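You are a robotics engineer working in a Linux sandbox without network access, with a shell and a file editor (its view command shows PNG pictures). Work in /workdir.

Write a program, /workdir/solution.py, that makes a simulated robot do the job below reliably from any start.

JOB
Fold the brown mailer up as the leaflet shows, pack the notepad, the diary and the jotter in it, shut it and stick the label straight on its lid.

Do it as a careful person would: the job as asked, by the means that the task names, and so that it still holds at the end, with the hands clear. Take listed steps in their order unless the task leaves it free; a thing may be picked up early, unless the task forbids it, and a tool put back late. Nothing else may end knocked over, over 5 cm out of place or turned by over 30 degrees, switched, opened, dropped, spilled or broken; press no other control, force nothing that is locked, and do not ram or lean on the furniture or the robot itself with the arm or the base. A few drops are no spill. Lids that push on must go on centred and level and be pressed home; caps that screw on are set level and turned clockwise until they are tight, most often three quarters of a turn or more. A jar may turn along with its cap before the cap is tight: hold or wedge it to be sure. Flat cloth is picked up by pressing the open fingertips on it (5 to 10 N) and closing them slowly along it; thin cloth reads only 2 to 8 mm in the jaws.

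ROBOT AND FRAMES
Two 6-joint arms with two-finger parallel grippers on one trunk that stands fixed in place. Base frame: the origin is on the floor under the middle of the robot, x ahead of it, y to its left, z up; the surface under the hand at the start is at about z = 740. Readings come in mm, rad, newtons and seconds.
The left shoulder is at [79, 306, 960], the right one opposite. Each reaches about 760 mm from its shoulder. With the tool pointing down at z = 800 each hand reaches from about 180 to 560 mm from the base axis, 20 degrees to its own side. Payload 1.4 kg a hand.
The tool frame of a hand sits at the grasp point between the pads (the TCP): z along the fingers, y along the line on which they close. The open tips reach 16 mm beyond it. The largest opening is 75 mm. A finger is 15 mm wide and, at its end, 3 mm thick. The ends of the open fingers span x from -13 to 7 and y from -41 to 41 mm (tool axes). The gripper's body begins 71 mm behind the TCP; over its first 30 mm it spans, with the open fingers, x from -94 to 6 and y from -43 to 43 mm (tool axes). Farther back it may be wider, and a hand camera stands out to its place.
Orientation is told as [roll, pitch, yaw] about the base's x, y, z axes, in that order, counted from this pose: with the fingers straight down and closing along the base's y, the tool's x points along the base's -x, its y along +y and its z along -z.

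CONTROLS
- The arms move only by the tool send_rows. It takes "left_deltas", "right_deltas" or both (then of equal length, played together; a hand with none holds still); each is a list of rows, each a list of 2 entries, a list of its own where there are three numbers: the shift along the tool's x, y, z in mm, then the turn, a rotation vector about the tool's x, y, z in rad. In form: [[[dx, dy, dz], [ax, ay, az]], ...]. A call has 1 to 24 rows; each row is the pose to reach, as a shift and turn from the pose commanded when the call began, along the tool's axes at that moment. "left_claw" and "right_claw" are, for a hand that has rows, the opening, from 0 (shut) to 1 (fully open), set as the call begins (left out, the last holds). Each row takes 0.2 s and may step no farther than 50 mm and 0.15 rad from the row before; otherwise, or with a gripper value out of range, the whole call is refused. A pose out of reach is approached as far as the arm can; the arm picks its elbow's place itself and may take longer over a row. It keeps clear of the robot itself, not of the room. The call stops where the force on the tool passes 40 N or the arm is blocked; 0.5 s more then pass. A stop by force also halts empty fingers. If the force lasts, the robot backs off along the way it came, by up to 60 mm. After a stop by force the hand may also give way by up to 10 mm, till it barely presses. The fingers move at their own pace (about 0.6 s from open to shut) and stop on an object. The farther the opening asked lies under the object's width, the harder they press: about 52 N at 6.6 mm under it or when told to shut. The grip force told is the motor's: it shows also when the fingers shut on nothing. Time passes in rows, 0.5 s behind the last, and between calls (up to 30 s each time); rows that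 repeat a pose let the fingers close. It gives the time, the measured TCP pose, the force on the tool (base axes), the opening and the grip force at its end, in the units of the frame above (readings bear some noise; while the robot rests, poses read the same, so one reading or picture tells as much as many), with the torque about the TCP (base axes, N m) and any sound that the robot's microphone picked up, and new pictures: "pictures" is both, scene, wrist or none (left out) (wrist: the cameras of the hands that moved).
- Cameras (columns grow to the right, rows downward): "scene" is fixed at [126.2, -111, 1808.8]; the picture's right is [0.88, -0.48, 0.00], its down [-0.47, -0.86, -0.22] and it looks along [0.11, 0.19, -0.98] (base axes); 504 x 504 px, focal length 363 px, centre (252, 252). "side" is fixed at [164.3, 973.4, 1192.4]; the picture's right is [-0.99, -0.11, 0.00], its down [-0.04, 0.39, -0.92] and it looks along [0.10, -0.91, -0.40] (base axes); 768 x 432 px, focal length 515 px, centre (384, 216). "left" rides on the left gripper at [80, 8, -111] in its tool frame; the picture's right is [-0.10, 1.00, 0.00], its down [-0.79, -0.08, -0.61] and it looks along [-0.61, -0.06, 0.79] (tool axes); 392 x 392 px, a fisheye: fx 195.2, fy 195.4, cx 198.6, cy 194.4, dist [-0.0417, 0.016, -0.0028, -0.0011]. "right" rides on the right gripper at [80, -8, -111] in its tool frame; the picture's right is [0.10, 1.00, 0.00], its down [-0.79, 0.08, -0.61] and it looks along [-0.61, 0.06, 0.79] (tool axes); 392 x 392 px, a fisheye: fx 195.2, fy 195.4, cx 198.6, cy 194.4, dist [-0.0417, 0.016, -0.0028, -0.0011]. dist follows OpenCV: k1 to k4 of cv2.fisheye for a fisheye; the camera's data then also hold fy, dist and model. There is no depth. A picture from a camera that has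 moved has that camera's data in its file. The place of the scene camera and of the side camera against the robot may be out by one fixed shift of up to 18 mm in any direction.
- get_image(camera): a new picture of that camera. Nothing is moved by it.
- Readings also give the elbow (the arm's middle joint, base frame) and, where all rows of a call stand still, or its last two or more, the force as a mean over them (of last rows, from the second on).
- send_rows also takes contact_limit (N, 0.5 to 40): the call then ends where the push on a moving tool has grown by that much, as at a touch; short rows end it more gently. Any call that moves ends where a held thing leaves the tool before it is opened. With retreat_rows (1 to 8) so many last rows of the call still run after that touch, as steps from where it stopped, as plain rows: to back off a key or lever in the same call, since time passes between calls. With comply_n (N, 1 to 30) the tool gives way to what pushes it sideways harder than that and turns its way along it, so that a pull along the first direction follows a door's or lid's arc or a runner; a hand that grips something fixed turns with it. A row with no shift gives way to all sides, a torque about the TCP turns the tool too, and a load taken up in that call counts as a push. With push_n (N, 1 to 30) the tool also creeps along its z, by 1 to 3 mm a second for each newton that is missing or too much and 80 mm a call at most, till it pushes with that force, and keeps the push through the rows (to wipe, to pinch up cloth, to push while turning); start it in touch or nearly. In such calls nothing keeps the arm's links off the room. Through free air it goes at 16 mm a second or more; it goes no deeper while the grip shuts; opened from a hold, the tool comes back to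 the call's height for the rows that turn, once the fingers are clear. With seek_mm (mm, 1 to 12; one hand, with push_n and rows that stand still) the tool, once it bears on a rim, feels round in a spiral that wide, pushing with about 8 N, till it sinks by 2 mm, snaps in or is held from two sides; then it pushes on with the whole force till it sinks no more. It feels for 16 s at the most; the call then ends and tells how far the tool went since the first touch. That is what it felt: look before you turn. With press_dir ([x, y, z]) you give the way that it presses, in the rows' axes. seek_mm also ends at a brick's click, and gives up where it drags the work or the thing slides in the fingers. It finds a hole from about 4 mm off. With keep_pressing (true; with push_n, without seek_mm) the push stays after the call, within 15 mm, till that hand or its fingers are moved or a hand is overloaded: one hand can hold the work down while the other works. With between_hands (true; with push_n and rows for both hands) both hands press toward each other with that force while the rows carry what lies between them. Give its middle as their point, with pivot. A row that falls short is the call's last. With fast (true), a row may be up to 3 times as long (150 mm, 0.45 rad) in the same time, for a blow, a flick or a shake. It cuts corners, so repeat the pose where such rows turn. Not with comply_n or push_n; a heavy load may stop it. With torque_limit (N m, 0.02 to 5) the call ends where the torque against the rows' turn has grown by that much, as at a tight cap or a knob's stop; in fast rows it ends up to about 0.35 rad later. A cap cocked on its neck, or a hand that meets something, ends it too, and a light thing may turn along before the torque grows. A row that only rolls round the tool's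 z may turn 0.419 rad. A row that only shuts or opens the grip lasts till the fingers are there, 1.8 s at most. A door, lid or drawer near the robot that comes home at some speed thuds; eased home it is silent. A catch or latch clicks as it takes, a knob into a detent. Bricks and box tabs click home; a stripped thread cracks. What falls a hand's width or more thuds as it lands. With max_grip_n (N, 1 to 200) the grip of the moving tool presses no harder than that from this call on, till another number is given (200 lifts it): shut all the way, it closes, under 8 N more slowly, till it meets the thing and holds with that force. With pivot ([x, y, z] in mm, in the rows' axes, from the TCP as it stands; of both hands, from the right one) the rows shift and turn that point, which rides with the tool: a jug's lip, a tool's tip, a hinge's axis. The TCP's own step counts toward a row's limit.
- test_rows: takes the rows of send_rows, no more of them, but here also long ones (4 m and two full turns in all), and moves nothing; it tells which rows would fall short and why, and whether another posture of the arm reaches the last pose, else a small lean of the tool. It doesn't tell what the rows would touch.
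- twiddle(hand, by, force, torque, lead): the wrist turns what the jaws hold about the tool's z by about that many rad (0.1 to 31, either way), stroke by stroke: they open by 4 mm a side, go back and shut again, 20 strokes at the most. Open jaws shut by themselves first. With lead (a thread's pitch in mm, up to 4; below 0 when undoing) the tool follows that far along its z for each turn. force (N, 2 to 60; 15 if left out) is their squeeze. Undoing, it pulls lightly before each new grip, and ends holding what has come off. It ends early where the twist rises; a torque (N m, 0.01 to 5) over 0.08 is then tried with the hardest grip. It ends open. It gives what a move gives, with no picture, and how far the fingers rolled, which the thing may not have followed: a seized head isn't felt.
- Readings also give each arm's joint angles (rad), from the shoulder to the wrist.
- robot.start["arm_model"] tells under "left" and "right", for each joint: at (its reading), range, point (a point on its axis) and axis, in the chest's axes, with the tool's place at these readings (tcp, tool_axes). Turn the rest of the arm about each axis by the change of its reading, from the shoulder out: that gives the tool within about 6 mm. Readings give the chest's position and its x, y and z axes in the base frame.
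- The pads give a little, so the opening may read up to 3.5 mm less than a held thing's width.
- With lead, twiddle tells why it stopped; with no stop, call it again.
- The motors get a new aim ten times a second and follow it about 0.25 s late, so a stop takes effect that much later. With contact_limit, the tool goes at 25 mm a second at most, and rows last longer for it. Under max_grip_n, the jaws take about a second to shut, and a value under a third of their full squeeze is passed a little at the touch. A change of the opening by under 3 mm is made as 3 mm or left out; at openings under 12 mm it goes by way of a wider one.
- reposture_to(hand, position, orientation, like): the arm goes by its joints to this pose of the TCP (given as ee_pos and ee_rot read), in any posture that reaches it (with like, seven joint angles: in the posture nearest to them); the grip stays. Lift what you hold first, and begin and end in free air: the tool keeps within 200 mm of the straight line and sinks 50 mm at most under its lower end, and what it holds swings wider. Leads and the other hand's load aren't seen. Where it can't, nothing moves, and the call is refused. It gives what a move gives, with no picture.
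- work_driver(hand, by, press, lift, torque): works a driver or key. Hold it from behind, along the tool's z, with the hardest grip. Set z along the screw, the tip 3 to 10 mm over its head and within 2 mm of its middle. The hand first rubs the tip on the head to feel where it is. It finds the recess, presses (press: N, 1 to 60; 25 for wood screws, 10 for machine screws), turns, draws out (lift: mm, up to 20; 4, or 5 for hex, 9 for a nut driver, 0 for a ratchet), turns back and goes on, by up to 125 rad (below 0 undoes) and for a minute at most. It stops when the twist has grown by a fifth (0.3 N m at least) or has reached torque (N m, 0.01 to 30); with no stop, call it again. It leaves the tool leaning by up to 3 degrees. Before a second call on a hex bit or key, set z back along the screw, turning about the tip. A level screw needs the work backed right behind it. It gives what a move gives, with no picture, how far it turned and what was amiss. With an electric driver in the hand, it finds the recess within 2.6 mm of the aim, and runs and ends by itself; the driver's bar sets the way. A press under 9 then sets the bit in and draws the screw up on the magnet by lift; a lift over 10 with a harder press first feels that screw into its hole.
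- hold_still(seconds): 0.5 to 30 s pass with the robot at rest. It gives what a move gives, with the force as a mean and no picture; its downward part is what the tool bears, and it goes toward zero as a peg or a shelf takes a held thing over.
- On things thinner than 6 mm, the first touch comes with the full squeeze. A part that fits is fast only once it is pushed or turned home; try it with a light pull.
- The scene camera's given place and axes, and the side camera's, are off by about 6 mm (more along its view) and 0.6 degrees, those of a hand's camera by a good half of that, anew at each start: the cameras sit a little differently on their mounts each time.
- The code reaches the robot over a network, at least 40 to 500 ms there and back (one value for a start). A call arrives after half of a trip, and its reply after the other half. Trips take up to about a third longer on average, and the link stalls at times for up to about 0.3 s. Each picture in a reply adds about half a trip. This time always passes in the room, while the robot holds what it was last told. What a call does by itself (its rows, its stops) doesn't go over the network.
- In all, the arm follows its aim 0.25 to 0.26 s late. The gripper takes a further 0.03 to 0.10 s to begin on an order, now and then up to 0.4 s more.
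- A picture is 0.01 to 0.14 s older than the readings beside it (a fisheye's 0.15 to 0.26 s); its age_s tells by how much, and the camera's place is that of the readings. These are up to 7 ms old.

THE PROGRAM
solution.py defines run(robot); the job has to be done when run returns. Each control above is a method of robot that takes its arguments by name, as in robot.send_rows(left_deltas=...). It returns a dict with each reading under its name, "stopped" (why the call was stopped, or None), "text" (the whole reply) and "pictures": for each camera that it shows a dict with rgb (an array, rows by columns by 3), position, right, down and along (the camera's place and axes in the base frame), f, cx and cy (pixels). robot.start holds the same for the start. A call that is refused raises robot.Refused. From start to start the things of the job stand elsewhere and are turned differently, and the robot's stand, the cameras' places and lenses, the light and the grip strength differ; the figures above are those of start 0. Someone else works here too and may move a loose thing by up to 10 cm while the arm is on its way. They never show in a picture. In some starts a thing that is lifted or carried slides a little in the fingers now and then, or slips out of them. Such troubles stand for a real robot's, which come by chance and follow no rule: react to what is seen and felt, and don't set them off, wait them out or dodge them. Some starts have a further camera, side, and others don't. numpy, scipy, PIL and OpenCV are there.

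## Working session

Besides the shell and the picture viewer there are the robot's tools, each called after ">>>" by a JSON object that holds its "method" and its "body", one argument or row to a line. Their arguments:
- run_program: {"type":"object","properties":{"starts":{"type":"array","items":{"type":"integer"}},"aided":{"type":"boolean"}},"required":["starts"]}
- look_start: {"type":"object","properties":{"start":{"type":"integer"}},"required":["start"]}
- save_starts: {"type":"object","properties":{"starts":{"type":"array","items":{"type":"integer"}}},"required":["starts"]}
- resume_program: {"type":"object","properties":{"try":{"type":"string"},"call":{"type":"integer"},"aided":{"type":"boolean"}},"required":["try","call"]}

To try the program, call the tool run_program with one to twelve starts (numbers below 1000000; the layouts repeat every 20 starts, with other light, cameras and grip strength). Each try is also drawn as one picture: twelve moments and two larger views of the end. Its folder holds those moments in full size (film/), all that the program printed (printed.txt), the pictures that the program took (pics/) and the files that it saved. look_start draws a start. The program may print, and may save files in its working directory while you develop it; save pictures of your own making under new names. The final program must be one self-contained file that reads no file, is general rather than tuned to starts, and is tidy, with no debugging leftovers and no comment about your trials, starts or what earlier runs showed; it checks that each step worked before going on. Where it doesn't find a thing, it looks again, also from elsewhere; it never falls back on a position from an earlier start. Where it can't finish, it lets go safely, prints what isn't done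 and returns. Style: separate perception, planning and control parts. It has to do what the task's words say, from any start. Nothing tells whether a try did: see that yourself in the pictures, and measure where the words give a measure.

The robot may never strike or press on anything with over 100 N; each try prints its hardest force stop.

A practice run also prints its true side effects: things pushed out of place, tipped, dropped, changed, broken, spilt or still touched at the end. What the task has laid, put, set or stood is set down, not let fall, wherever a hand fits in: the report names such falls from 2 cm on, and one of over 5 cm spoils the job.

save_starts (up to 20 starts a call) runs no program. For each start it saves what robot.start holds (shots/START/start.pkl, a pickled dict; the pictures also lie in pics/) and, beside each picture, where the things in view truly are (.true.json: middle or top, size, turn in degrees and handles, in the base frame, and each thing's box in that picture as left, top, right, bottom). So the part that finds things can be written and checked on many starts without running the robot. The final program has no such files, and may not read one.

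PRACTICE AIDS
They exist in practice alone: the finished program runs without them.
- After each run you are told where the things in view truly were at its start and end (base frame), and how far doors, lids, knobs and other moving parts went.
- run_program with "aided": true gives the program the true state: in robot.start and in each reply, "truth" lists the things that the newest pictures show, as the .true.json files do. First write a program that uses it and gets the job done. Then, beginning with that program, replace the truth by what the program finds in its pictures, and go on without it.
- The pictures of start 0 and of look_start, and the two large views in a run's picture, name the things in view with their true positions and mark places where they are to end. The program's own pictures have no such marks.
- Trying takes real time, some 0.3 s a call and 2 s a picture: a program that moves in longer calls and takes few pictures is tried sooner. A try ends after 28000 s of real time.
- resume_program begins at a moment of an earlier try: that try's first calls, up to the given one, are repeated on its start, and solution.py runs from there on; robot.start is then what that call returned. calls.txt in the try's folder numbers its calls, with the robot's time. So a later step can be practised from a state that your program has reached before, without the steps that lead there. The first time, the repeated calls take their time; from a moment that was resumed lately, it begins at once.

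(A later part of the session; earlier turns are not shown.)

View /workdir/v/sc0.png

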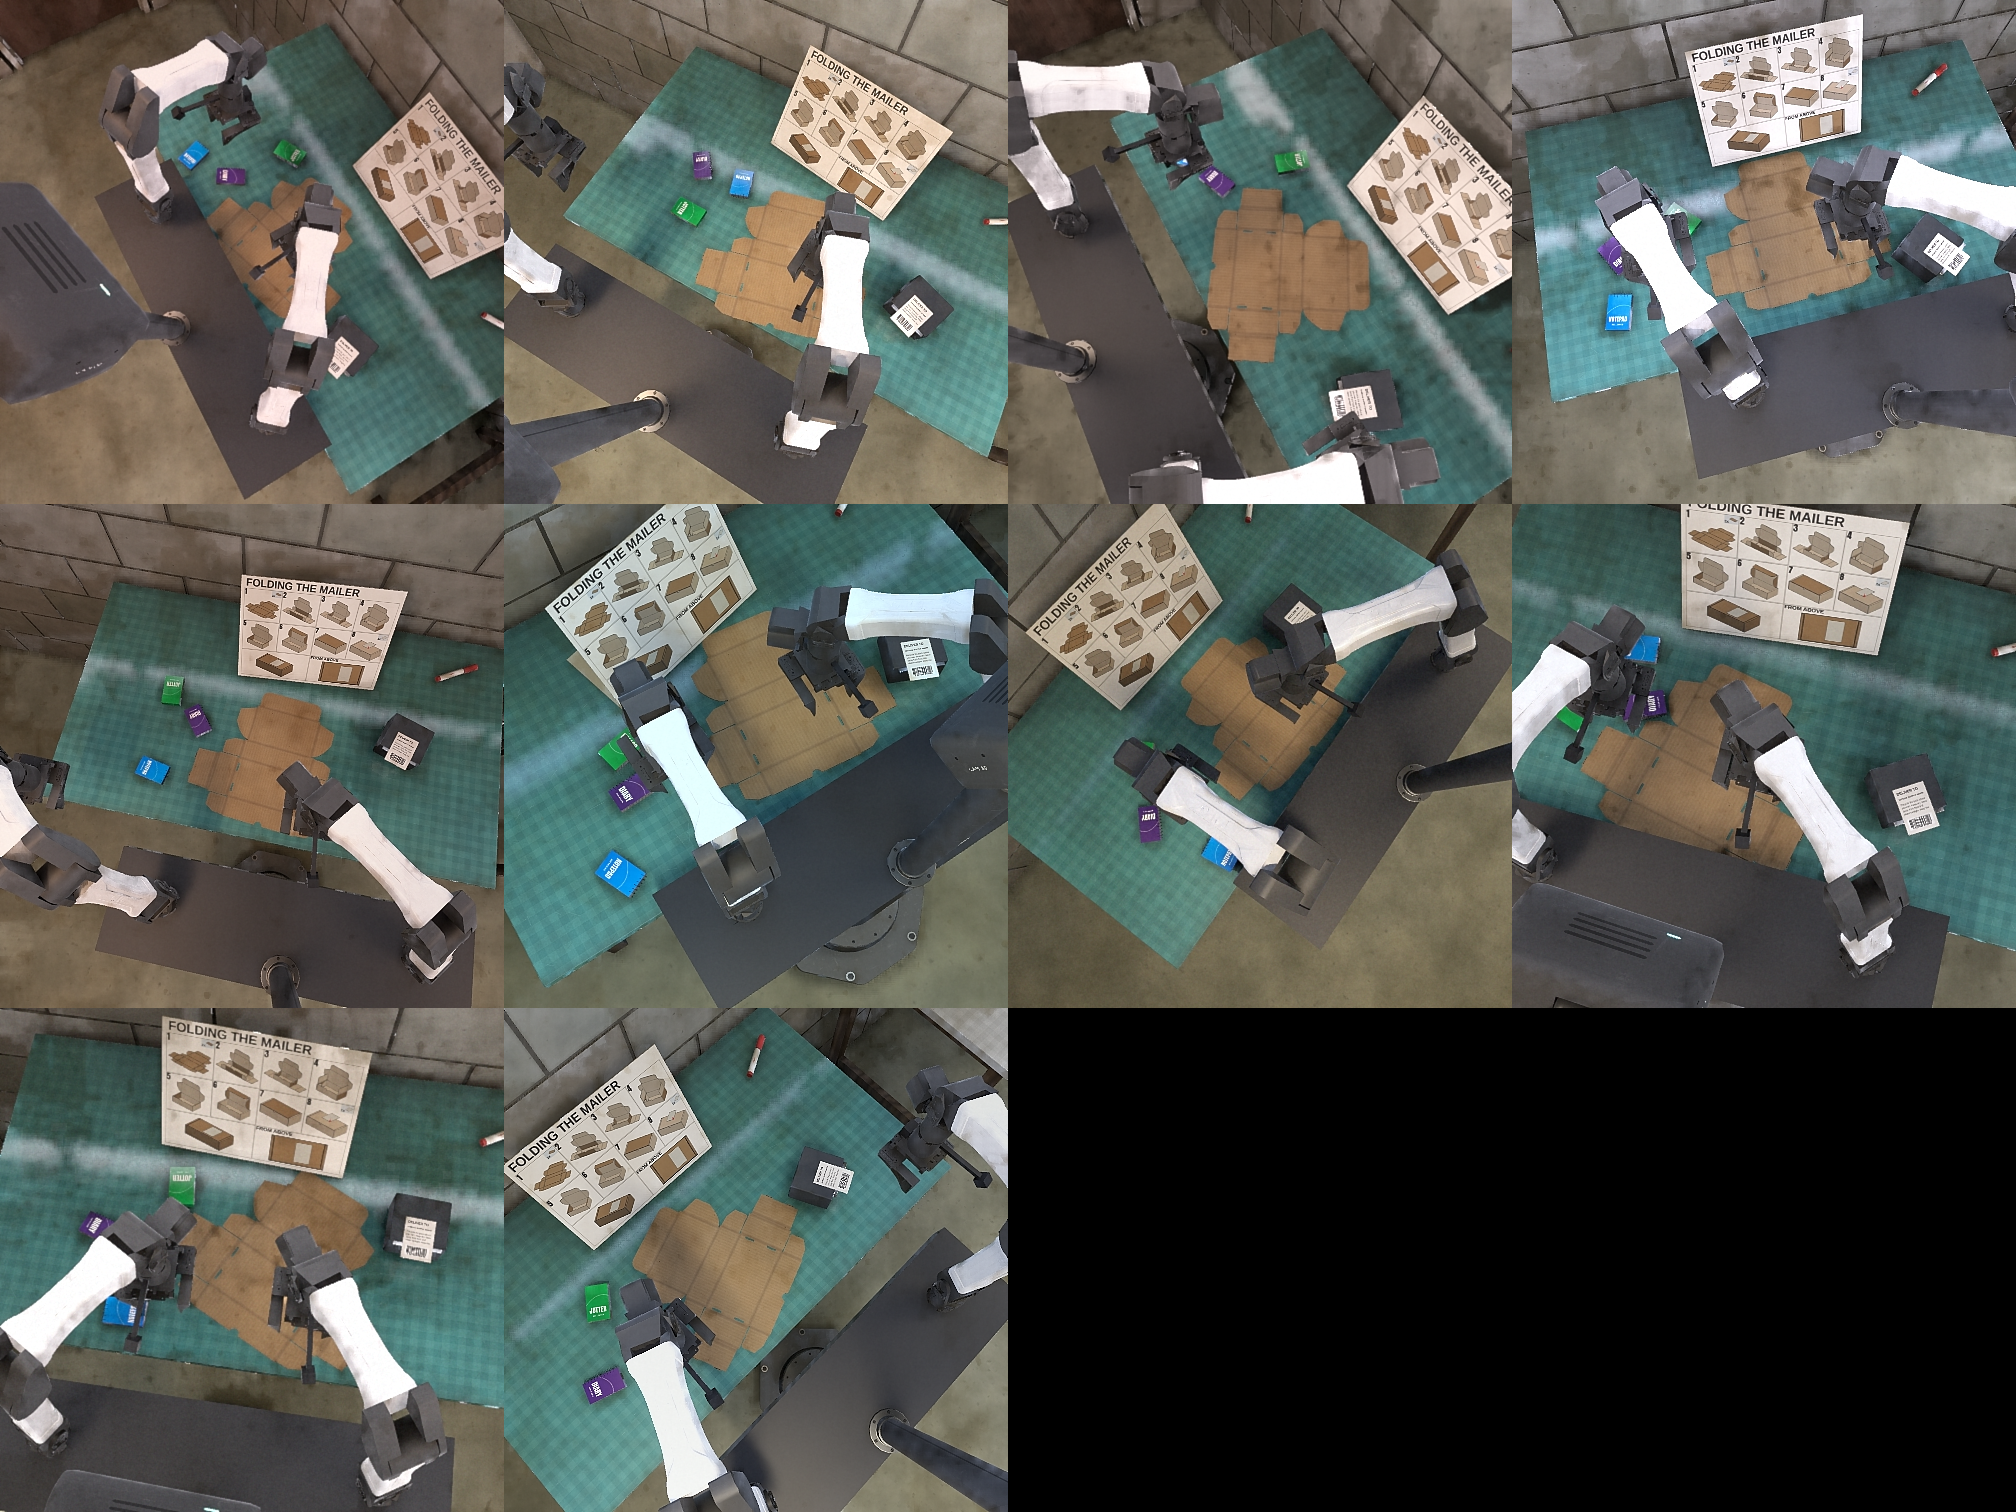

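View /workdir/v/sc1.png

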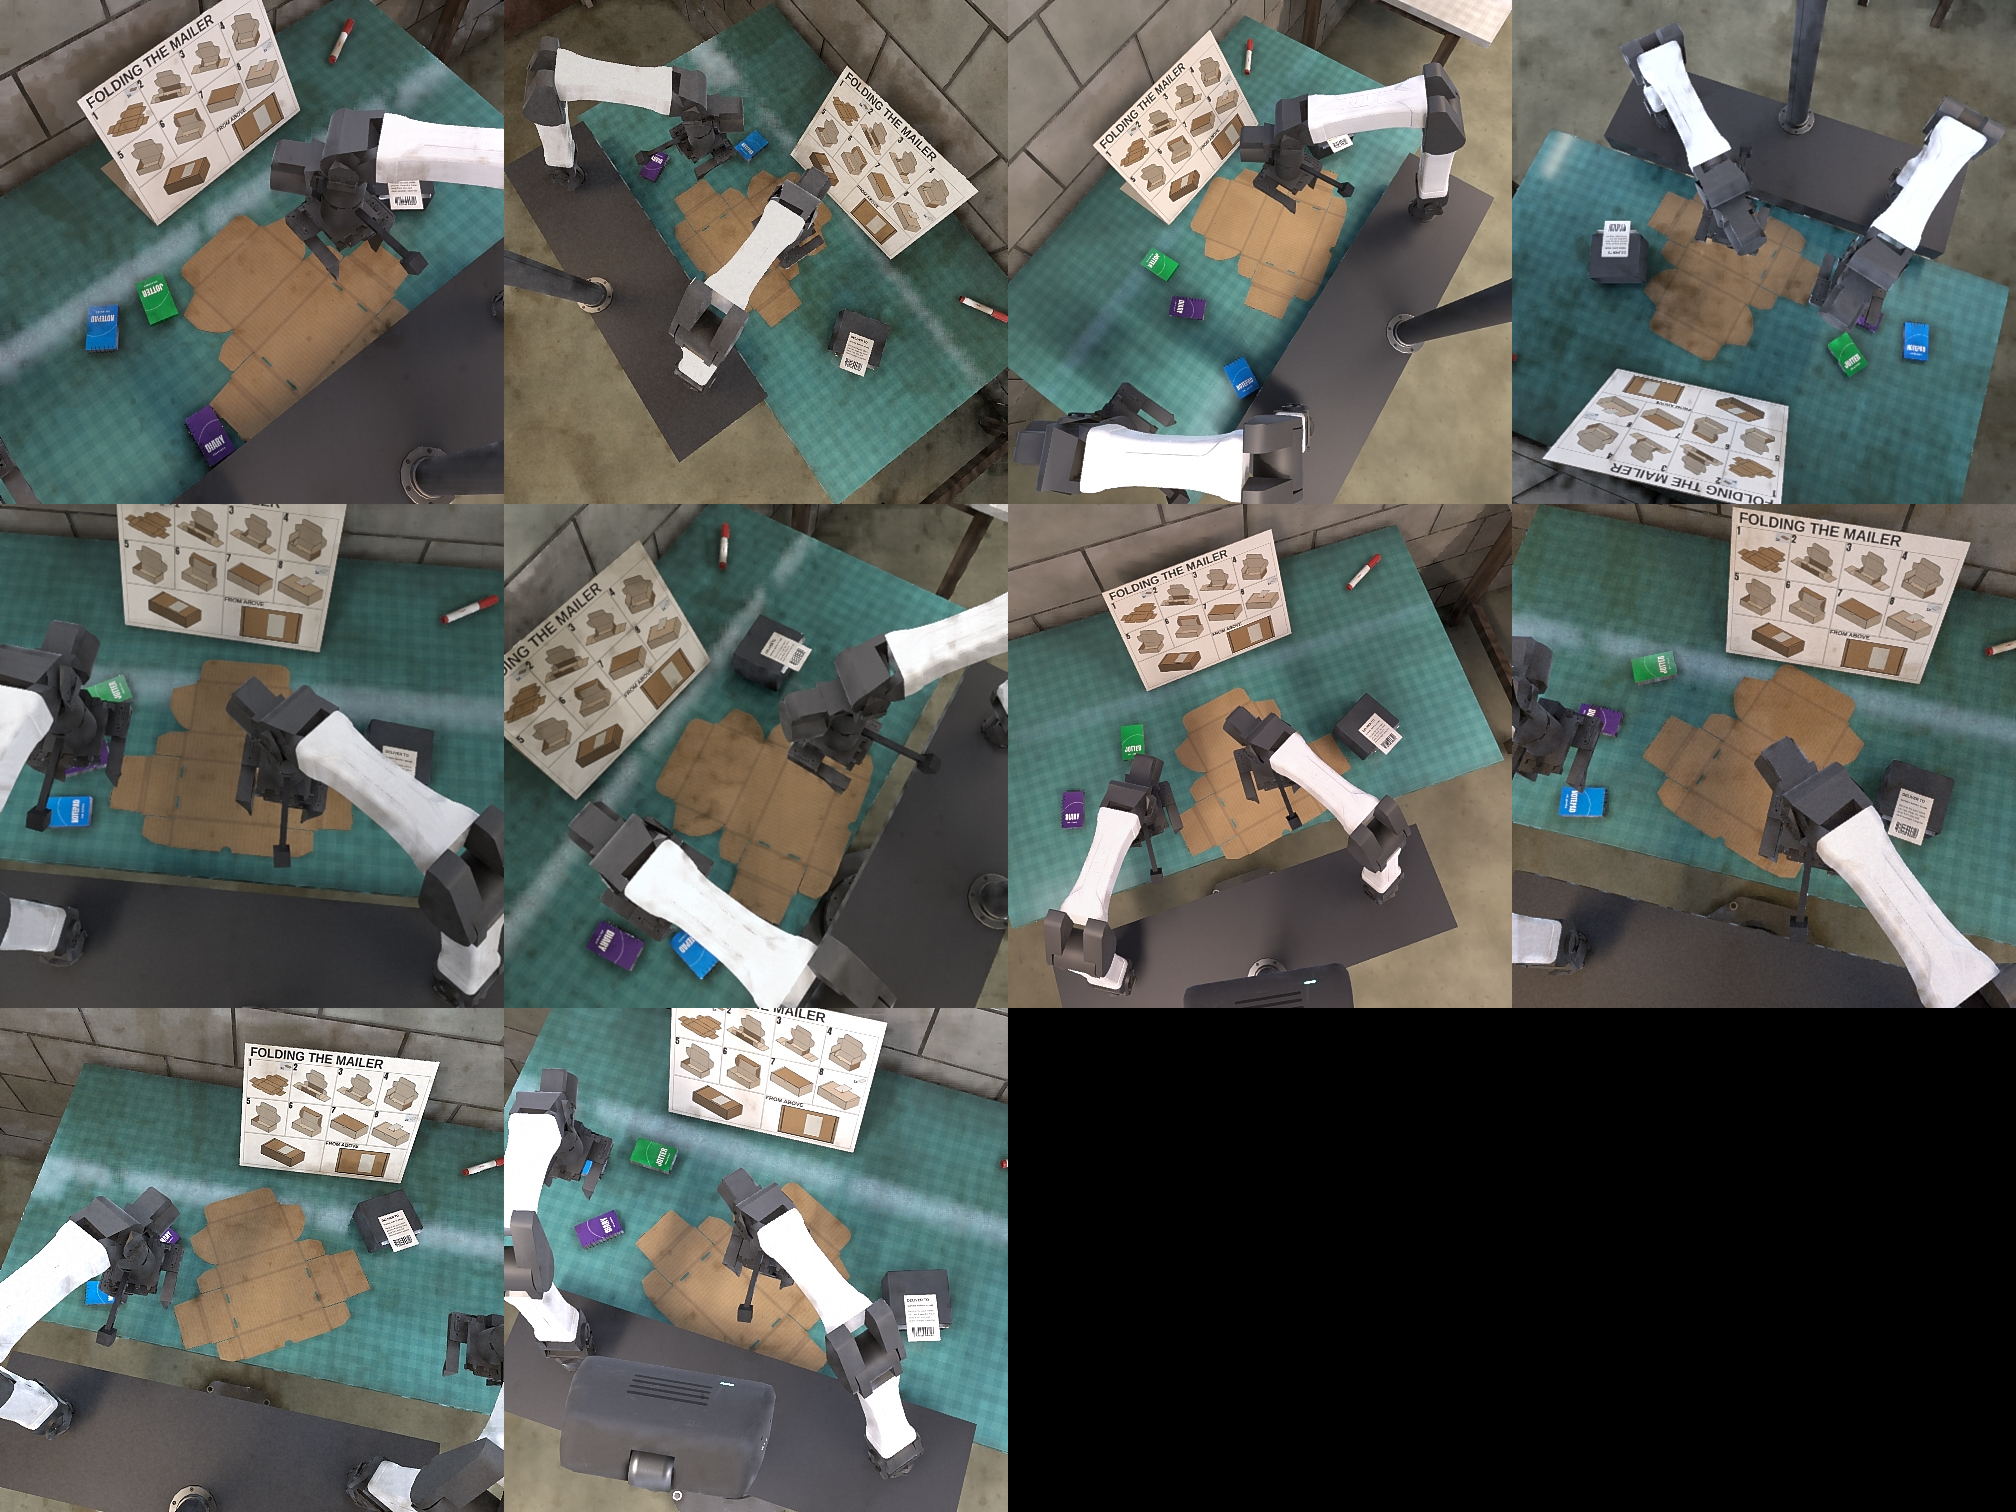

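```bash
cd /workdir; python3 -c "
from PIL import Image
W=Image.new('RGB',(1800,1200))
a=Image.open('shots/17/pics/000_scene.png').crop((210,0,470,190)).resize((1560,1140),Image.LANCZOS)
a.save('v/a.png')
W=Image.new('RGB',(768*2,432*3))
for i,s in enumerate([1,5,10,14,17,18]):
    W.paste(Image.open(f'shots/{s}/pics/000_side.png'),((i%2)*768,(i//2)*432))
W.save('v/b.png')
"

```

```text
(no output)
```

View /workdir/v/a.png

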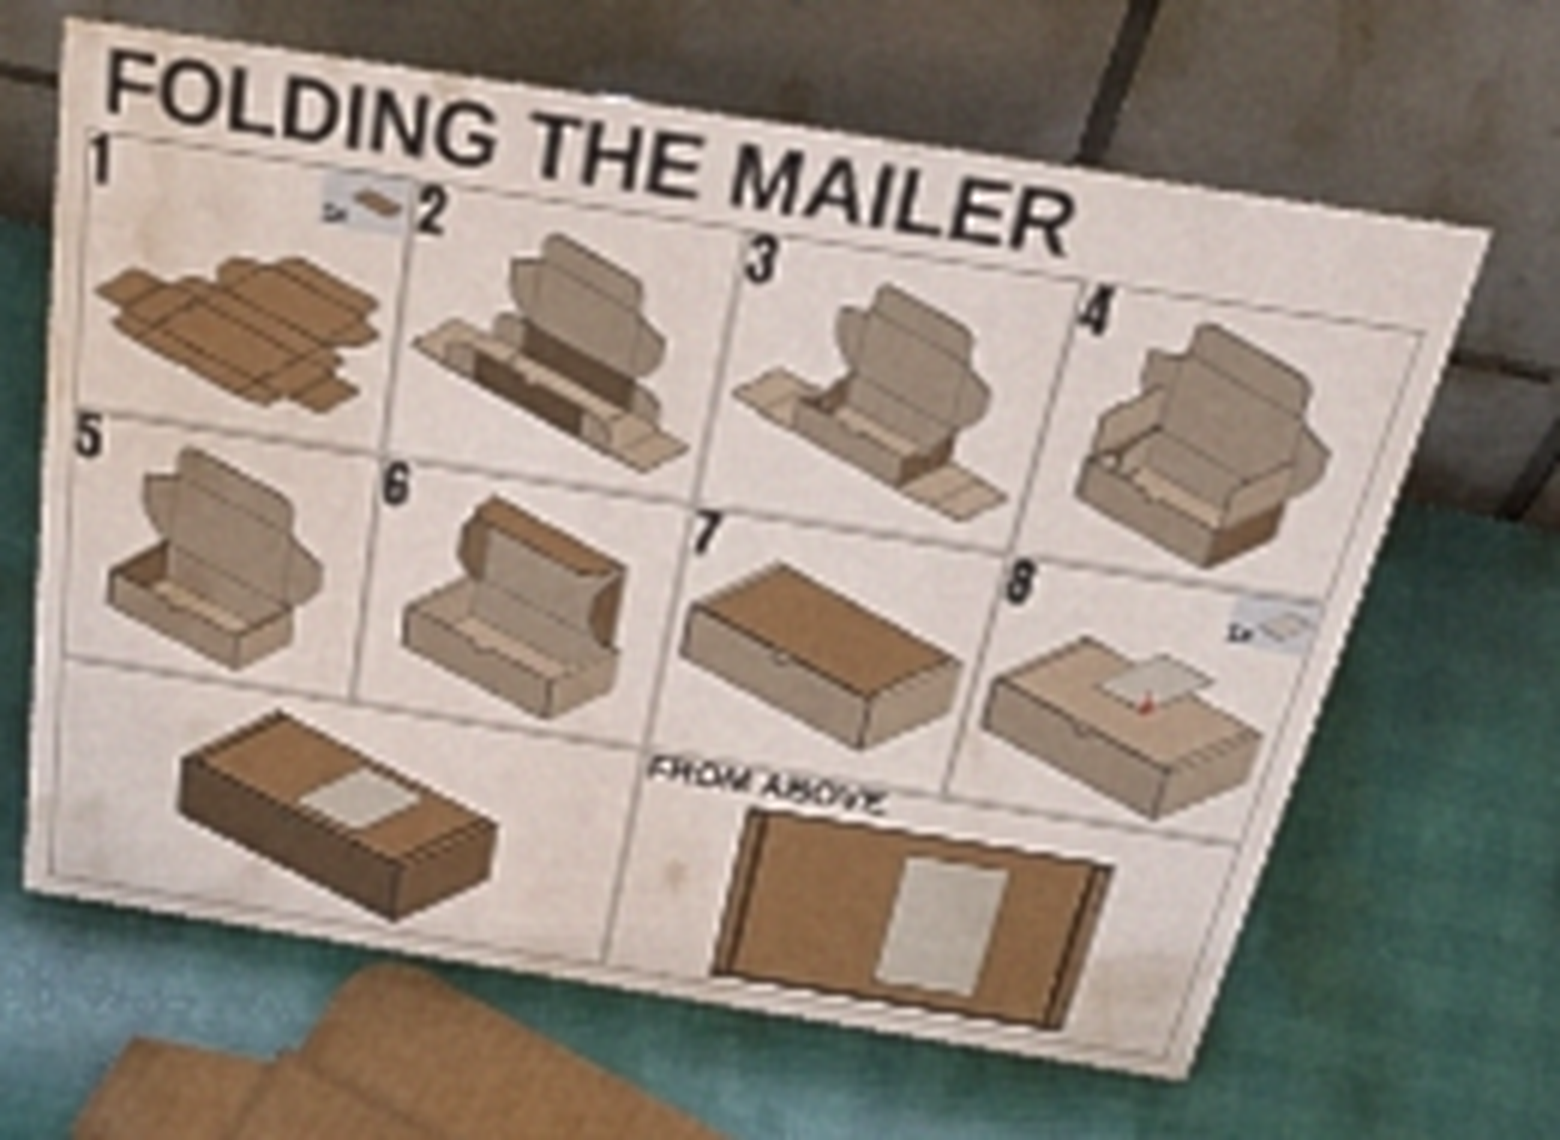

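View /workdir/v/b.png

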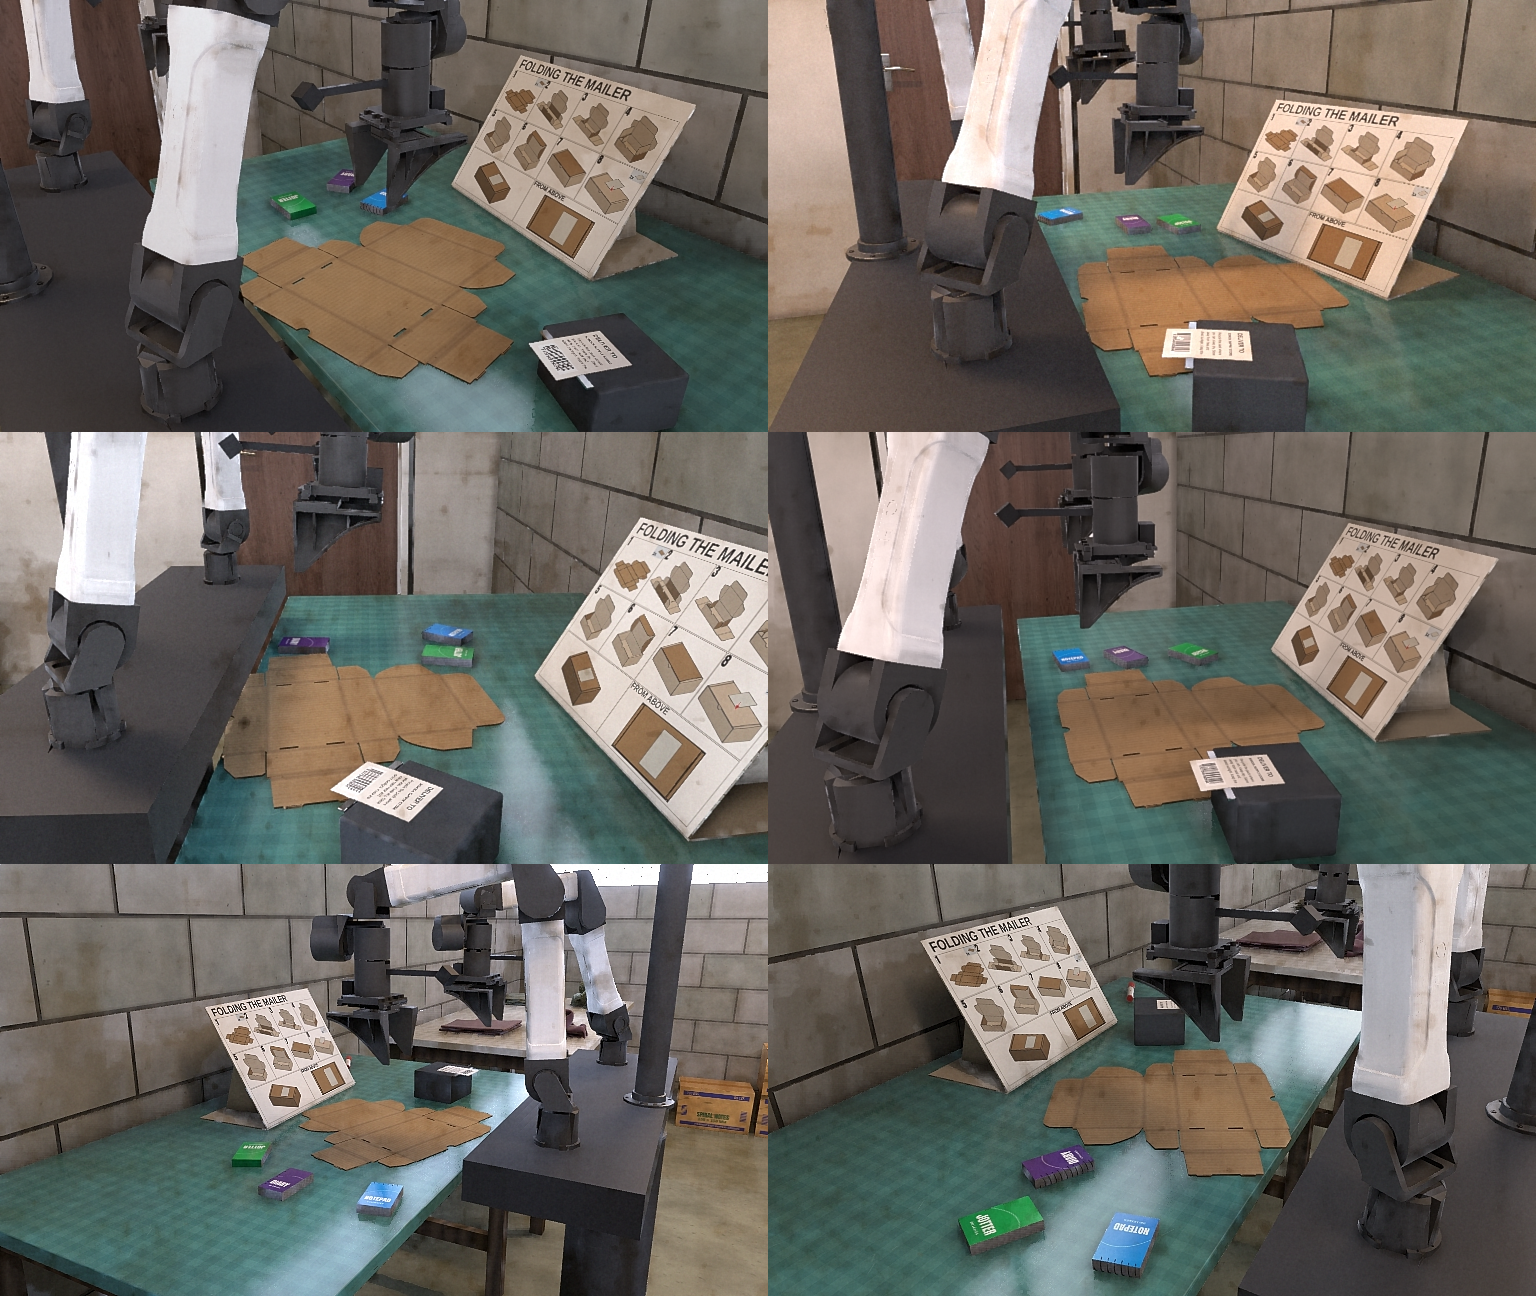

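```bash
cd /workdir; cat > geo0.py <<'E'
import json,glob,numpy as np,collections
acc=collections.defaultdict(lambda:collections.defaultdict(list))
other={}
for s in range(20):
    T={}
    for f in glob.glob(f'shots/{s}/pics/*.true.json'):
        for t in json.load(open(f))['things']: T[t['name']]=t
    m=T['brown mailer']; c=np.array(m['centre'][:2]); 
    # refine yaw from far-apart pivots
    a=np.radians(m['yaw']+90)
    if 'brown mailer left inner wall' in T and 'brown mailer right inner wall' in T:
        d=np.array(T['brown mailer left inner wall']['handles'][0])-np.array(T['brown mailer right inner wall']['handles'][0]); a=np.arctan2(d[1],d[0])-np.pi/2
    R=np.array([[np.cos(a),np.sin(a)],[-np.sin(a),np.cos(a)]])
    for n,t in T.items():
        if n.startswith('brown mailer '):
            for k in ('centre','pivot','top'):
                if k in t: acc[n][k].append(R@(np.array(t[k][:2])-c))
            if 'handles' in t: acc[n]['h'].append(R@(np.array(t['handles'][0][:2])-c))
            if 'axis' in t: acc[n]['ax'].append(R@(np.array(t['axis'][:2])))
            other[n]=t.get('shut_open')
        elif n not in('brown mailer','notepad','diary','jotter','label'): other[n]=t
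for n in sorted(acc): print(n[13:],other[n],len(list(acc[n].values())[0]),{k:np.round(np.mean(v,0),1).tolist() for k,v in acc[n].items()})
print({k:v for k,v in other.items() if not k.startswith('brown')})
E
python3 geo0.py
python3 -c "
import pickle
for s in range(20):
    d=pickle.load(open(f'shots/{s}/start.pkl','rb'))
    print(s,d['left_ee_pos'],d['right_ee_pos'],d['chest position'],d['pictures']['scene']['position'].round(),round(d['pictures']['scene']['f']),d['pictures']['side']['position'].round(), d['pictures']['left']['f'])
"
```

```text
back wall [90.0, 0.0] 17 {'centre': [88.3, 0.2], 'pivot': [59.0, 0.2], 'ax': [0.0, -1.0]}
front wall [90.0, 0.0] 18 {'centre': [-87.8, 0.0], 'pivot': [-59.1, -0.0], 'ax': [-0.0, 1.0]}
inside None 20 {'top': [3.9, 0.1]}
left back ear [90.0, 0.0] 11 {'centre': [86.5, 131.3], 'pivot': [88.5, 105.2], 'h': [82.4, 152.1], 'ax': [1.0, 0.0]}
left front ear [90.0, 0.0] 16 {'centre': [-86.8, 130.9], 'pivot': [-88.9, 104.8], 'h': [-82.9, 151.9], 'ax': [1.0, 0.0]}
left inner wall [90.0, 0.0] 14 {'centre': [-0.2, 201.7], 'pivot': [-0.2, 173.3], 'h': [-0.4, 222.4], 'ax': [1.0, 0.0]}
left lid wing [90.0, 0.0] 3 {'centre': [175.1, 119.2], 'pivot': [172.3, 97.6], 'h': [187.3, 138.7], 'ax': [1.0, 0.0]}
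left outer wall [90.0, 0.0] 17 {'centre': [-0.0, 137.5], 'pivot': [-0.1, 108.2], 'ax': [1.0, 0.0]}
left wall top [90.0, 0.0] 15 {'centre': [-0.1, 169.9], 'pivot': [-0.3, 166.4], 'ax': [1.0, 0.0]}
lid [90.0, 0.0] 3 {'centre': [174.1, 0.6], 'pivot': [116.8, 0.2], 'ax': [0.0, -1.0]}
right back ear [90.0, 0.0] 14 {'centre': [86.8, -131.0], 'pivot': [89.0, -104.9], 'h': [82.8, -151.6], 'ax': [-1.0, -0.0]}
right front ear [90.0, 0.0] 18 {'centre': [-86.6, -131.1], 'pivot': [-88.5, -104.9], 'h': [-82.5, -152.0], 'ax': [-1.0, -0.0]}
right inner wall [90.0, 0.0] 13 {'centre': [-0.0, -201.6], 'pivot': [0.1, -173.0], 'h': [-0.0, -222.4], 'ax': [-1.0, -0.0]}
right lid wing [90.0, 0.0] 4 {'centre': [175.3, -118.7], 'pivot': [172.6, -97.4], 'h': [187.7, -138.3], 'ax': [-1.0, -0.0]}
right outer wall [90.0, 0.0] 17 {'centre': [0.3, -137.4], 'pivot': [0.2, -108.3], 'ax': [-1.0, -0.0]}
right wall top [90.0, 0.0] 17 {'centre': [0.3, -169.7], 'pivot': [0.3, -166.3], 'ax': [-1.0, -0.0]}
{'label feeder': {'name': 'label feeder', 'centre': [474.0, -339.0, 777.0], 'size': [120.0, 118.0, 75.0], 'yaw': -63.0, 'tilt': 0, 'foot_top_z': [740.0, 815.0], 'box': [0, 172, 47, 235]}}
0 [303.3, 390.1, 955.4] [272.6, 6.3, 956.6] [-0.1, 0.1, 960.1] [ 126. -111. 1809.] 363 [ 164.  973. 1192.] 195.2
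1 [269.7, 453.6, 1005.3] [349.6, -182.1, 956.2] [0.0, 0.0, 960.1] [ 121. -183. 1775.] 378 [ -38. -746. 1242.] 195.2
2 [300.0, 258.0, 954.5] [292.5, -412.0, 952.7] [0.1, 0.1, 960.1] [ 248. -273. 1773.] 422 [ 139.  885. 1115.] 195.2
3 [293.8, 397.3, 998.8] [271.5, 31.6, 956.3] [-0.0, -0.1, 959.9] [  38.  257. 1820.] 449 [  38. -718. 1128.] 195.2
4 [225.0, 606.2, 956.2] [271.7, 5.7, 957.0] [-0.1, 0.2, 960.1] [ 200.  121. 1806.] 375 [  299. -1045.  1277.] 195.2
5 [271.4, 282.3, 1029.9] [271.9, -24.8, 956.0] [-0.1, 0.2, 960.0] [ -96.  355. 2121.] 692 [  61. -814. 1117.] 195.2
6 [320.5, 314.5, 955.0] [270.8, 9.9, 956.3] [-0.0, -0.1, 959.8] [ 206.  282. 1785.] 398 [ 276.  974. 1203.] 195.2
7 [321.0, 228.3, 955.3] [266.8, -54.5, 998.7] [-0.1, -0.1, 960.0] [  44. -125. 2114.] 692 [ 169. -847. 1102.] 195.2
8 [305.6, 131.0, 979.2] [302.6, -133.9, 955.6] [0.0, -0.1, 960.2] [  72.  -80. 2084.] 651 [ 262.  815. 1157.] 195.2
9 [349.0, 181.6, 955.5] [286.5, -427.3, 953.8] [0.2, -0.0, 960.0] [ 288.   97. 1799.] 416 [ -31.  713. 1208.] 195.2
10 [246.2, 482.1, 1022.2] [259.4, -82.7, 996.0] [0.1, -0.1, 960.0] [  81.  233. 1782.] 563 [ 335. -840. 1152.] 195.2
11 [318.4, 106.5, 956.1] [354.0, -171.5, 955.8] [0.0, -0.1, 960.1] [ 219. -310. 1807.] 393 [  48. -918. 1171.] 195.2
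12 [263.1, 459.0, 1017.3] [313.2, -111.7, 956.2] [-0.0, -0.0, 959.9] [ 173.  270. 1757.] 389 [ 194. -864. 1090.] 195.2
13 [319.1, 231.8, 979.7] [272.9, -28.4, 955.5] [-0.0, -0.0, 960.0] [ 537.  138. 1806.] 430 [ 288. -791. 1206.] 195.2
14 [287.5, 269.6, 1000.5] [273.3, -10.7, 955.7] [-0.0, -0.2, 960.0] [  86.   17. 1759.] 553 [ 193. -757. 1151.] 195.2
15 [371.1, 270.8, 955.6] [267.0, -50.7, 955.9] [-0.1, 0.0, 960.0] [ 241.  288. 1721.] 505 [ 113. -730. 1048.] 195.2
16 [307.7, 126.6, 956.2] [307.2, -130.9, 997.8] [-0.0, -0.1, 959.9] [ 116.  -26. 2167.] 570 [ 233. -945. 1163.] 195.2
17 [306.5, 359.7, 988.8] [270.1, -30.2, 993.0] [-0.1, -0.0, 960.1] [ 206.    8. 1757.] 519 [-101. 1186. 1188.] 195.2
18 [294.1, 157.8, 981.4] [282.8, -435.2, 954.0] [-0.1, -0.0, 959.9] [ 146.  -88. 1771.] 446 [  45.  759. 1207.] 195.2
19 [330.4, 394.6, 956.6] [273.6, 15.6, 956.3] [-0.1, 0.0, 960.1] [  -9.  -90. 2126.] 692 [-145. 1243. 1118.] 195.2
```

```bash
cd /workdir; cat > tl.py <<'E'
import json,glob,pickle,numpy as np,cv2
def truth(s):
    T={}
    for f in glob.glob(f'/workdir/shots/{s}/pics/*.true.json'):
        for t in json.load(open(f))['things']: T[t['name']]=t
    return T
def start(s): return pickle.load(open(f'/workdir/shots/{s}/start.pkl','rb'))
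def proj(c,P):
    P=np.asarray(P,float)-np.array(c['position'])
    x,y,z=P@np.array(c['right']),P@np.array(c['down']),P@np.array(c['along'])
    if c.get('model')=='fisheye':
        r=np.hypot(x,y)+1e-9; th=np.arctan2(r,z); k=c['dist']; t2=th*th
        d=th*(1+t2*(k[0]+t2*(k[1]+t2*(k[2]+t2*k[3]))))
        return np.stack([c['cx']+c['f']*d*x/r,c['cy']+c['fy']*d*y/r],-1)
    return np.stack([c['cx']+c['f']*x/z,c['cy']+c['f']*y/z],-1)
def rect(c,ctr,a,ur,vr,z,k=2):
    u=np.arange(ur[1],ur[0],-1/k); v=np.arange(vr[1],vr[0],-1/k)
    V,U=np.meshgrid(v,u)
    P=np.stack([ctr[0]+U*np.cos(a)-V*np.sin(a),ctr[1]+U*np.sin(a)+V*np.cos(a),0*U+z],-1)
    p=proj(c,P).astype(np.float32)
    return cv2.remap(c['rgb'],p[...,0]-.5,p[...,1]-.5,cv2.INTER_CUBIC)
def save(n,im): cv2.imwrite('/workdir/v/'+n+'.png',im[...,::-1])
E
python3 -c "
from tl import *
s=18; d=start(s); m=truth(s)['brown mailer']
im=rect(d['pictures']['scene'],m['centre'],np.radians(m['yaw']+90),(-140,310),(-250,250),743,3).copy()
for u in range(-120,310,20):
    y=int((310-u)*3); cv2.line(im,(0,y),(12,y),(255,255,0),1); cv2.putText(im,str(u),(14,y+4),0,.4,(255,255,0))
for v in range(-240,250,20):
    x=int((250-v)*3); cv2.line(im,(x,0),(x,12),(255,255,0),1); cv2.putText(im,str(v),(x-12,24),0,.4,(255,255,0))
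save('a',im)
"
```

```text
(no output)
```

View /workdir/v/a.png

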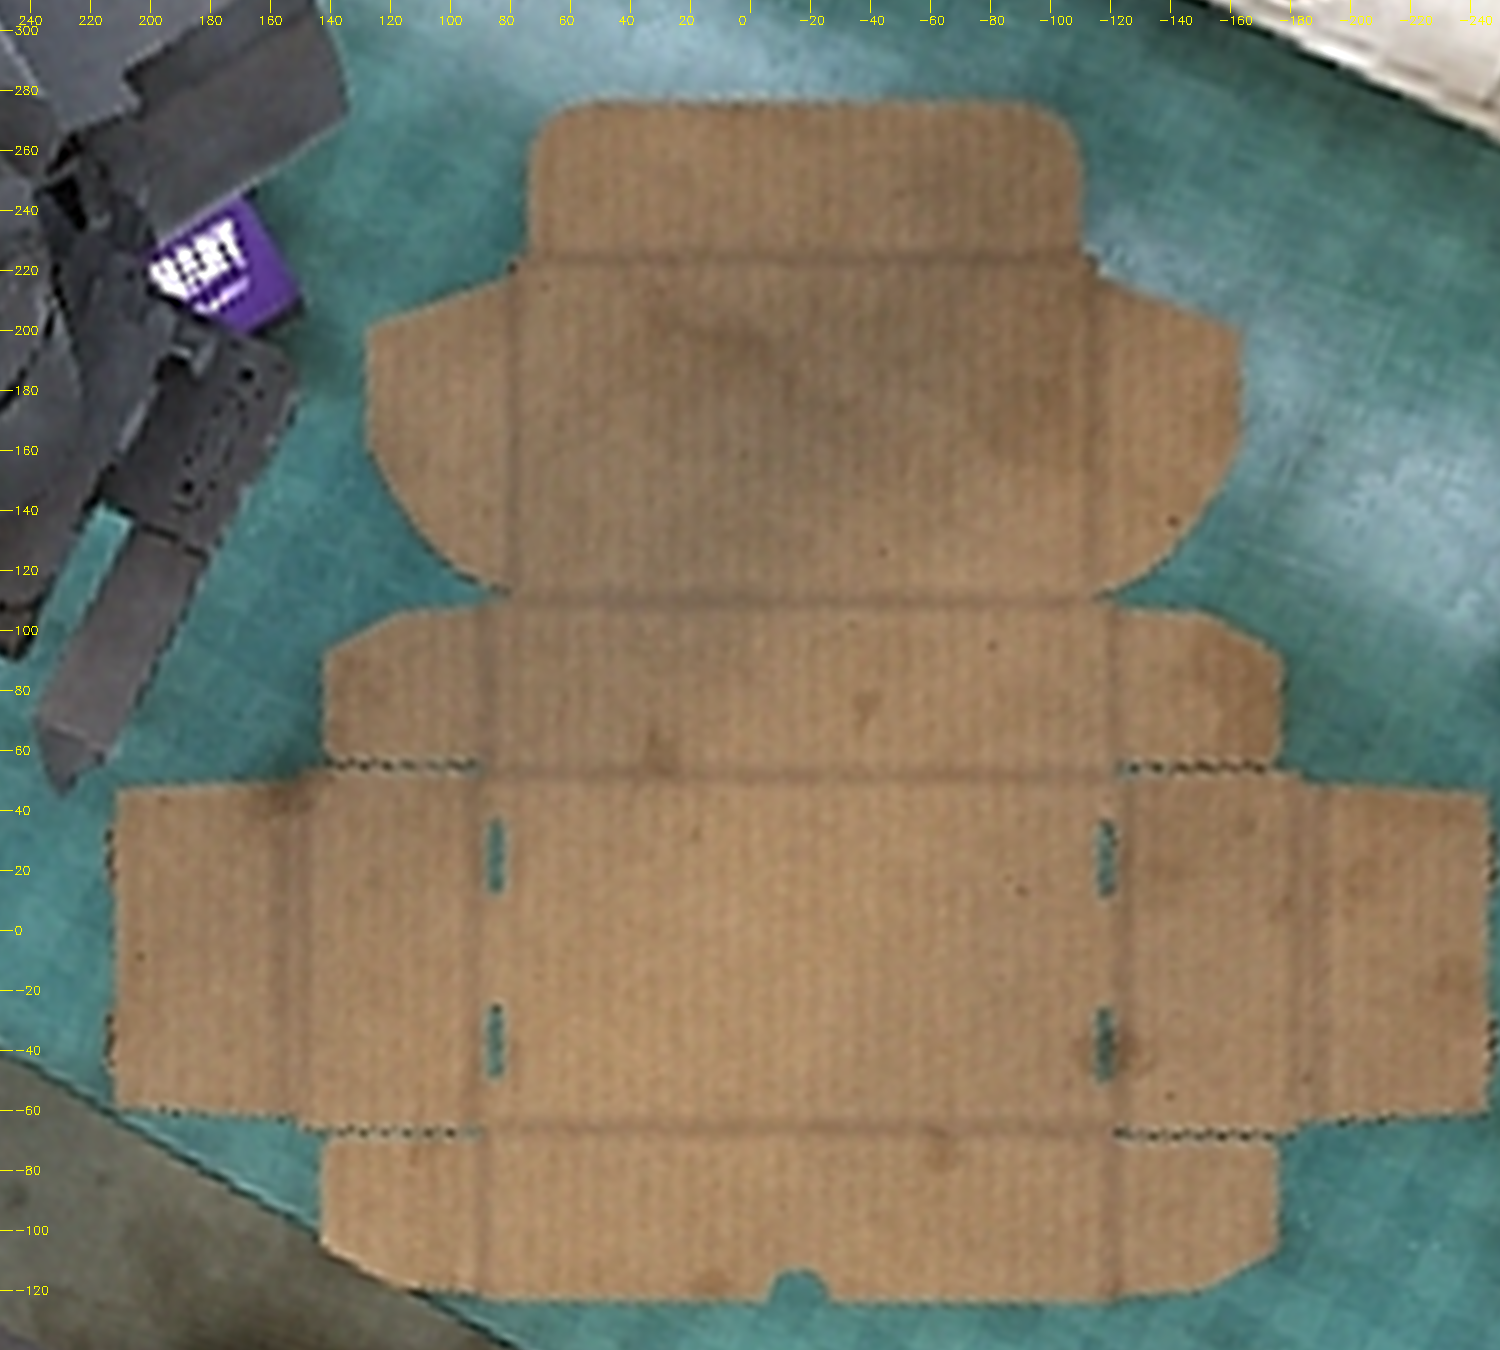

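```bash
cd /workdir
cat > dev.py <<'E'
import numpy as np, pickle, json, time, os
from scipy.spatial.transform import Rotation as Rot
R0=np.diag([-1.,1.,-1.])
def rv(v): return Rot.from_rotvec(np.asarray(v,float)).as_matrix()
def Rz(d): return rv([0,0,np.radians(d)])
def Ry(d): return rv([0,np.radians(d),0])
def Rx(d): return rv([np.radians(d),0,0])
def logR(R): return Rot.from_matrix(R).as_rotvec()
def pose(r,h): return np.array(r[h+'_ee_pos'],float), Rot.from_euler('xyz',r[h+'_ee_rot']).as_matrix()@R0
def frame(z,x):
    z=np.array(z,float); z/=np.linalg.norm(z); x=np.array(x,float); x=x-z*(x@z); x/=np.linalg.norm(x)
    return np.column_stack([x,np.cross(z,x),z])
class Kin:
    def __init__(s,st,h):
        m=st['arm_model'][h]; I=[0,1,3,4,5,6]
        s.at=np.array(m['at'])[I]; s.rng=np.array(m['range'])[I]
        s.pt=np.array(m['point'])[I]+np.array([0,0,960.]); s.ax=np.array(m['axis'])[I]; s.ax/=np.linalg.norm(s.ax,axis=1)[:,None]
        s.tcp=np.array(m['tcp'])+np.array([0,0,960.]); s.R=Rot.from_matrix(np.array(m['tool_axes']).T).as_matrix()
    def fk(s,q,full=False):
        R=np.eye(3); t=np.zeros(3); pts=[];axs=[]
        for i in range(6):
            pts.append(R@s.pt[i]+t); axs.append(R@s.ax[i])
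            a=s.ax[i]; th=q[i]-s.at[i]; K=np.array([[0,-a[2],a[1]],[a[2],0,-a[0]],[-a[1],a[0],0]])
            Q=np.eye(3)+np.sin(th)*K+(1-np.cos(th))*K@K
            t=t+R@(s.pt[i]-Q@s.pt[i]); R=R@Q
        p=R@s.tcp+t
        return (p,R@s.R,np.array(pts),np.array(axs)) if full else (p,R@s.R)
    def ik(s,p,R,q=None,n=60):
        q=s.at.copy() if q is None else np.array(q)
        for i in range(n):
            pp,RR,pts,axs=s.fk(q,True)
            e=np.r_[p-pp,200*logR(R@RR.T)]
            if np.linalg.norm(e)<.05: break
            J=np.c_[np.cross(axs,pp-pts),200*axs].T
            dq=J.T@np.linalg.solve(J@J.T+25*np.eye(6),e); dq*=min(1,.4/np.abs(dq).max())
            q=np.clip(q+dq,s.rng[:,0],s.rng[:,1])
        return q,np.linalg.norm(e)
class Bot:
    def __init__(s,robot):
        s.rb=robot; s.r=robot.start; s.cmd={h:pose(s.r,h) for h in('left','right')}; s.T={}; s.n=0; s.upd(s.r)
    def upd(s,r):
        s.r=r
        for t in r.get('truth',[]) or []: s.T[t['name']]=t
    def pose(s,h): return pose(s.r,h)
    def go(s,left=None,right=None,step=25,ang=.12,hold=0,n=1,quiet=False,**kw):
        """left/right: list of (p,R) waypoints in command space"""
        W={h:(w if isinstance(w,list) else [w]) for h,w in(('left',left),('right',right)) if w is not None}
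        K=max(len(w) for w in W.values()); path={h:[] for h in W}; cur=dict(s.cmd)
        for k in range(K):
            tg={h:w[min(k,len(w)-1)] for h,w in W.items()}
            tg={h:(np.array(t[0],float),cur[h][1] if t[1] is None else t[1]) for h,t in tg.items()}
            m=max(n,*[int(np.ceil(max(np.linalg.norm(t[0]-cur[h][0])/step,np.linalg.norm(logR(cur[h][1].T@t[1]))/ang))) for h,t in tg.items()])
            for h,t in tg.items():
                p,R=cur[h]; w=logR(R.T@t[1])
                path[h]+=[(p+(t[0]-p)*i/m,R@rv(w*i/m)) for i in range(1,m+1)]; cur[h]=t
        for h in path: path[h]+=[path[h][-1]]*hold
        N=len(path[h]); pics=kw.pop('pictures',None)
        for i in range(0,N,24):
            a=dict(kw)
            for h in path:
                p,R=s.cmd[h]; a[h+'_deltas']=[[(R.T@(q-p)).tolist(),logR(R.T@Q).tolist()] for q,Q in path[h][i:i+24]]
            if pics and i+24>=N: a['pictures']=pics
            r=s.rb.send_rows(**a); s.upd(r); s.n+=1
            for h in path: s.cmd[h]=path[h][i:i+24][-1]
            if r['stopped'] or 'push_n' in kw or 'comply_n' in kw:
                for h in path: s.cmd[h]=s.pose(h)
            if not quiet: s.show(path)
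            if r['stopped']: print('  STOP',r['stopped']); break
        return r
    def show(s,hs):
        r=s.r
        for h in hs:
            p,R=s.pose(h); print(f" #{s.n} t={r['time_s']:.1f} {h[0]} p={p.round(1)} err={(p-s.cmd[h][0]).round(1)} rot={np.degrees(logR(R@s.cmd[h][1].T)).round(1)} F={r[h+'_ft_force']} w={r[h+'_width']}")
        ex=[l for l in r['text'].split('\n') if not l.startswith(('time_s','left_','right_','chest'))]
        if ex: print('   ',' | '.join(ex)[:400])
    def img(s,c):
        r=s.rb.get_image(camera=c); s.n+=1
        for t in r.get('truth',[]) or []: s.T[t['name']]=t
        return r
    def angles(s,cams=('scene','side')):
        seen={}
        for c in cams:
            for t in s.img(c).get('truth',[]): seen[t['name']]=t
        m=seen.get('brown mailer',{})
        print('  ANG',m.get('centre'),m.get('yaw'),m.get('tilt'),{''.join(w[0] for w in n.split()[2:]):t['now'] for n,t in sorted(seen.items()) if 'now' in t and abs(t['now'])>.5})
        return seen
E
cat > solution.py <<'E'
import sys,os,time
def run(robot):
    print(os.getcwd(), os.listdir('.'), __file__ if '__file__' in globals() else None)
    sys.path.insert(0,'/workdir')
    from dev import Bot,np,R0,Rz,Ry,Rx,frame
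    b=Bot(robot)
    print([t['name'] for t in robot.start['truth']])
    t=time.time()
    # grippers facing each other for a look at the finger shape
    b.go(left=([330,130,900],R0),right=([330,-130,900],R0),hold=2)
    print('wall',time.time()-t)
    r=b.img('left'); print(r.keys()); print(r['text']); print('wall',time.time()-t)
    b.img('right'); b.img('side'); b.img('scene')
    b.go(left=([330,70,960],Rz(-90)@Ry(-35)@R0),right=([330,-90,900],R0),hold=2,right_claw=0,pictures='both')
    b.go(right=([330,-60,900],Rz(90)@R0),hold=2,right_claw=0,pictures='both'); b.img('left')
    b.go(right=([330,-60,900],Rz(90)@R0),hold=4,right_claw=1); b.img('left')
    print('wall',time.time()-t)
E
```

```text
(no output)
```

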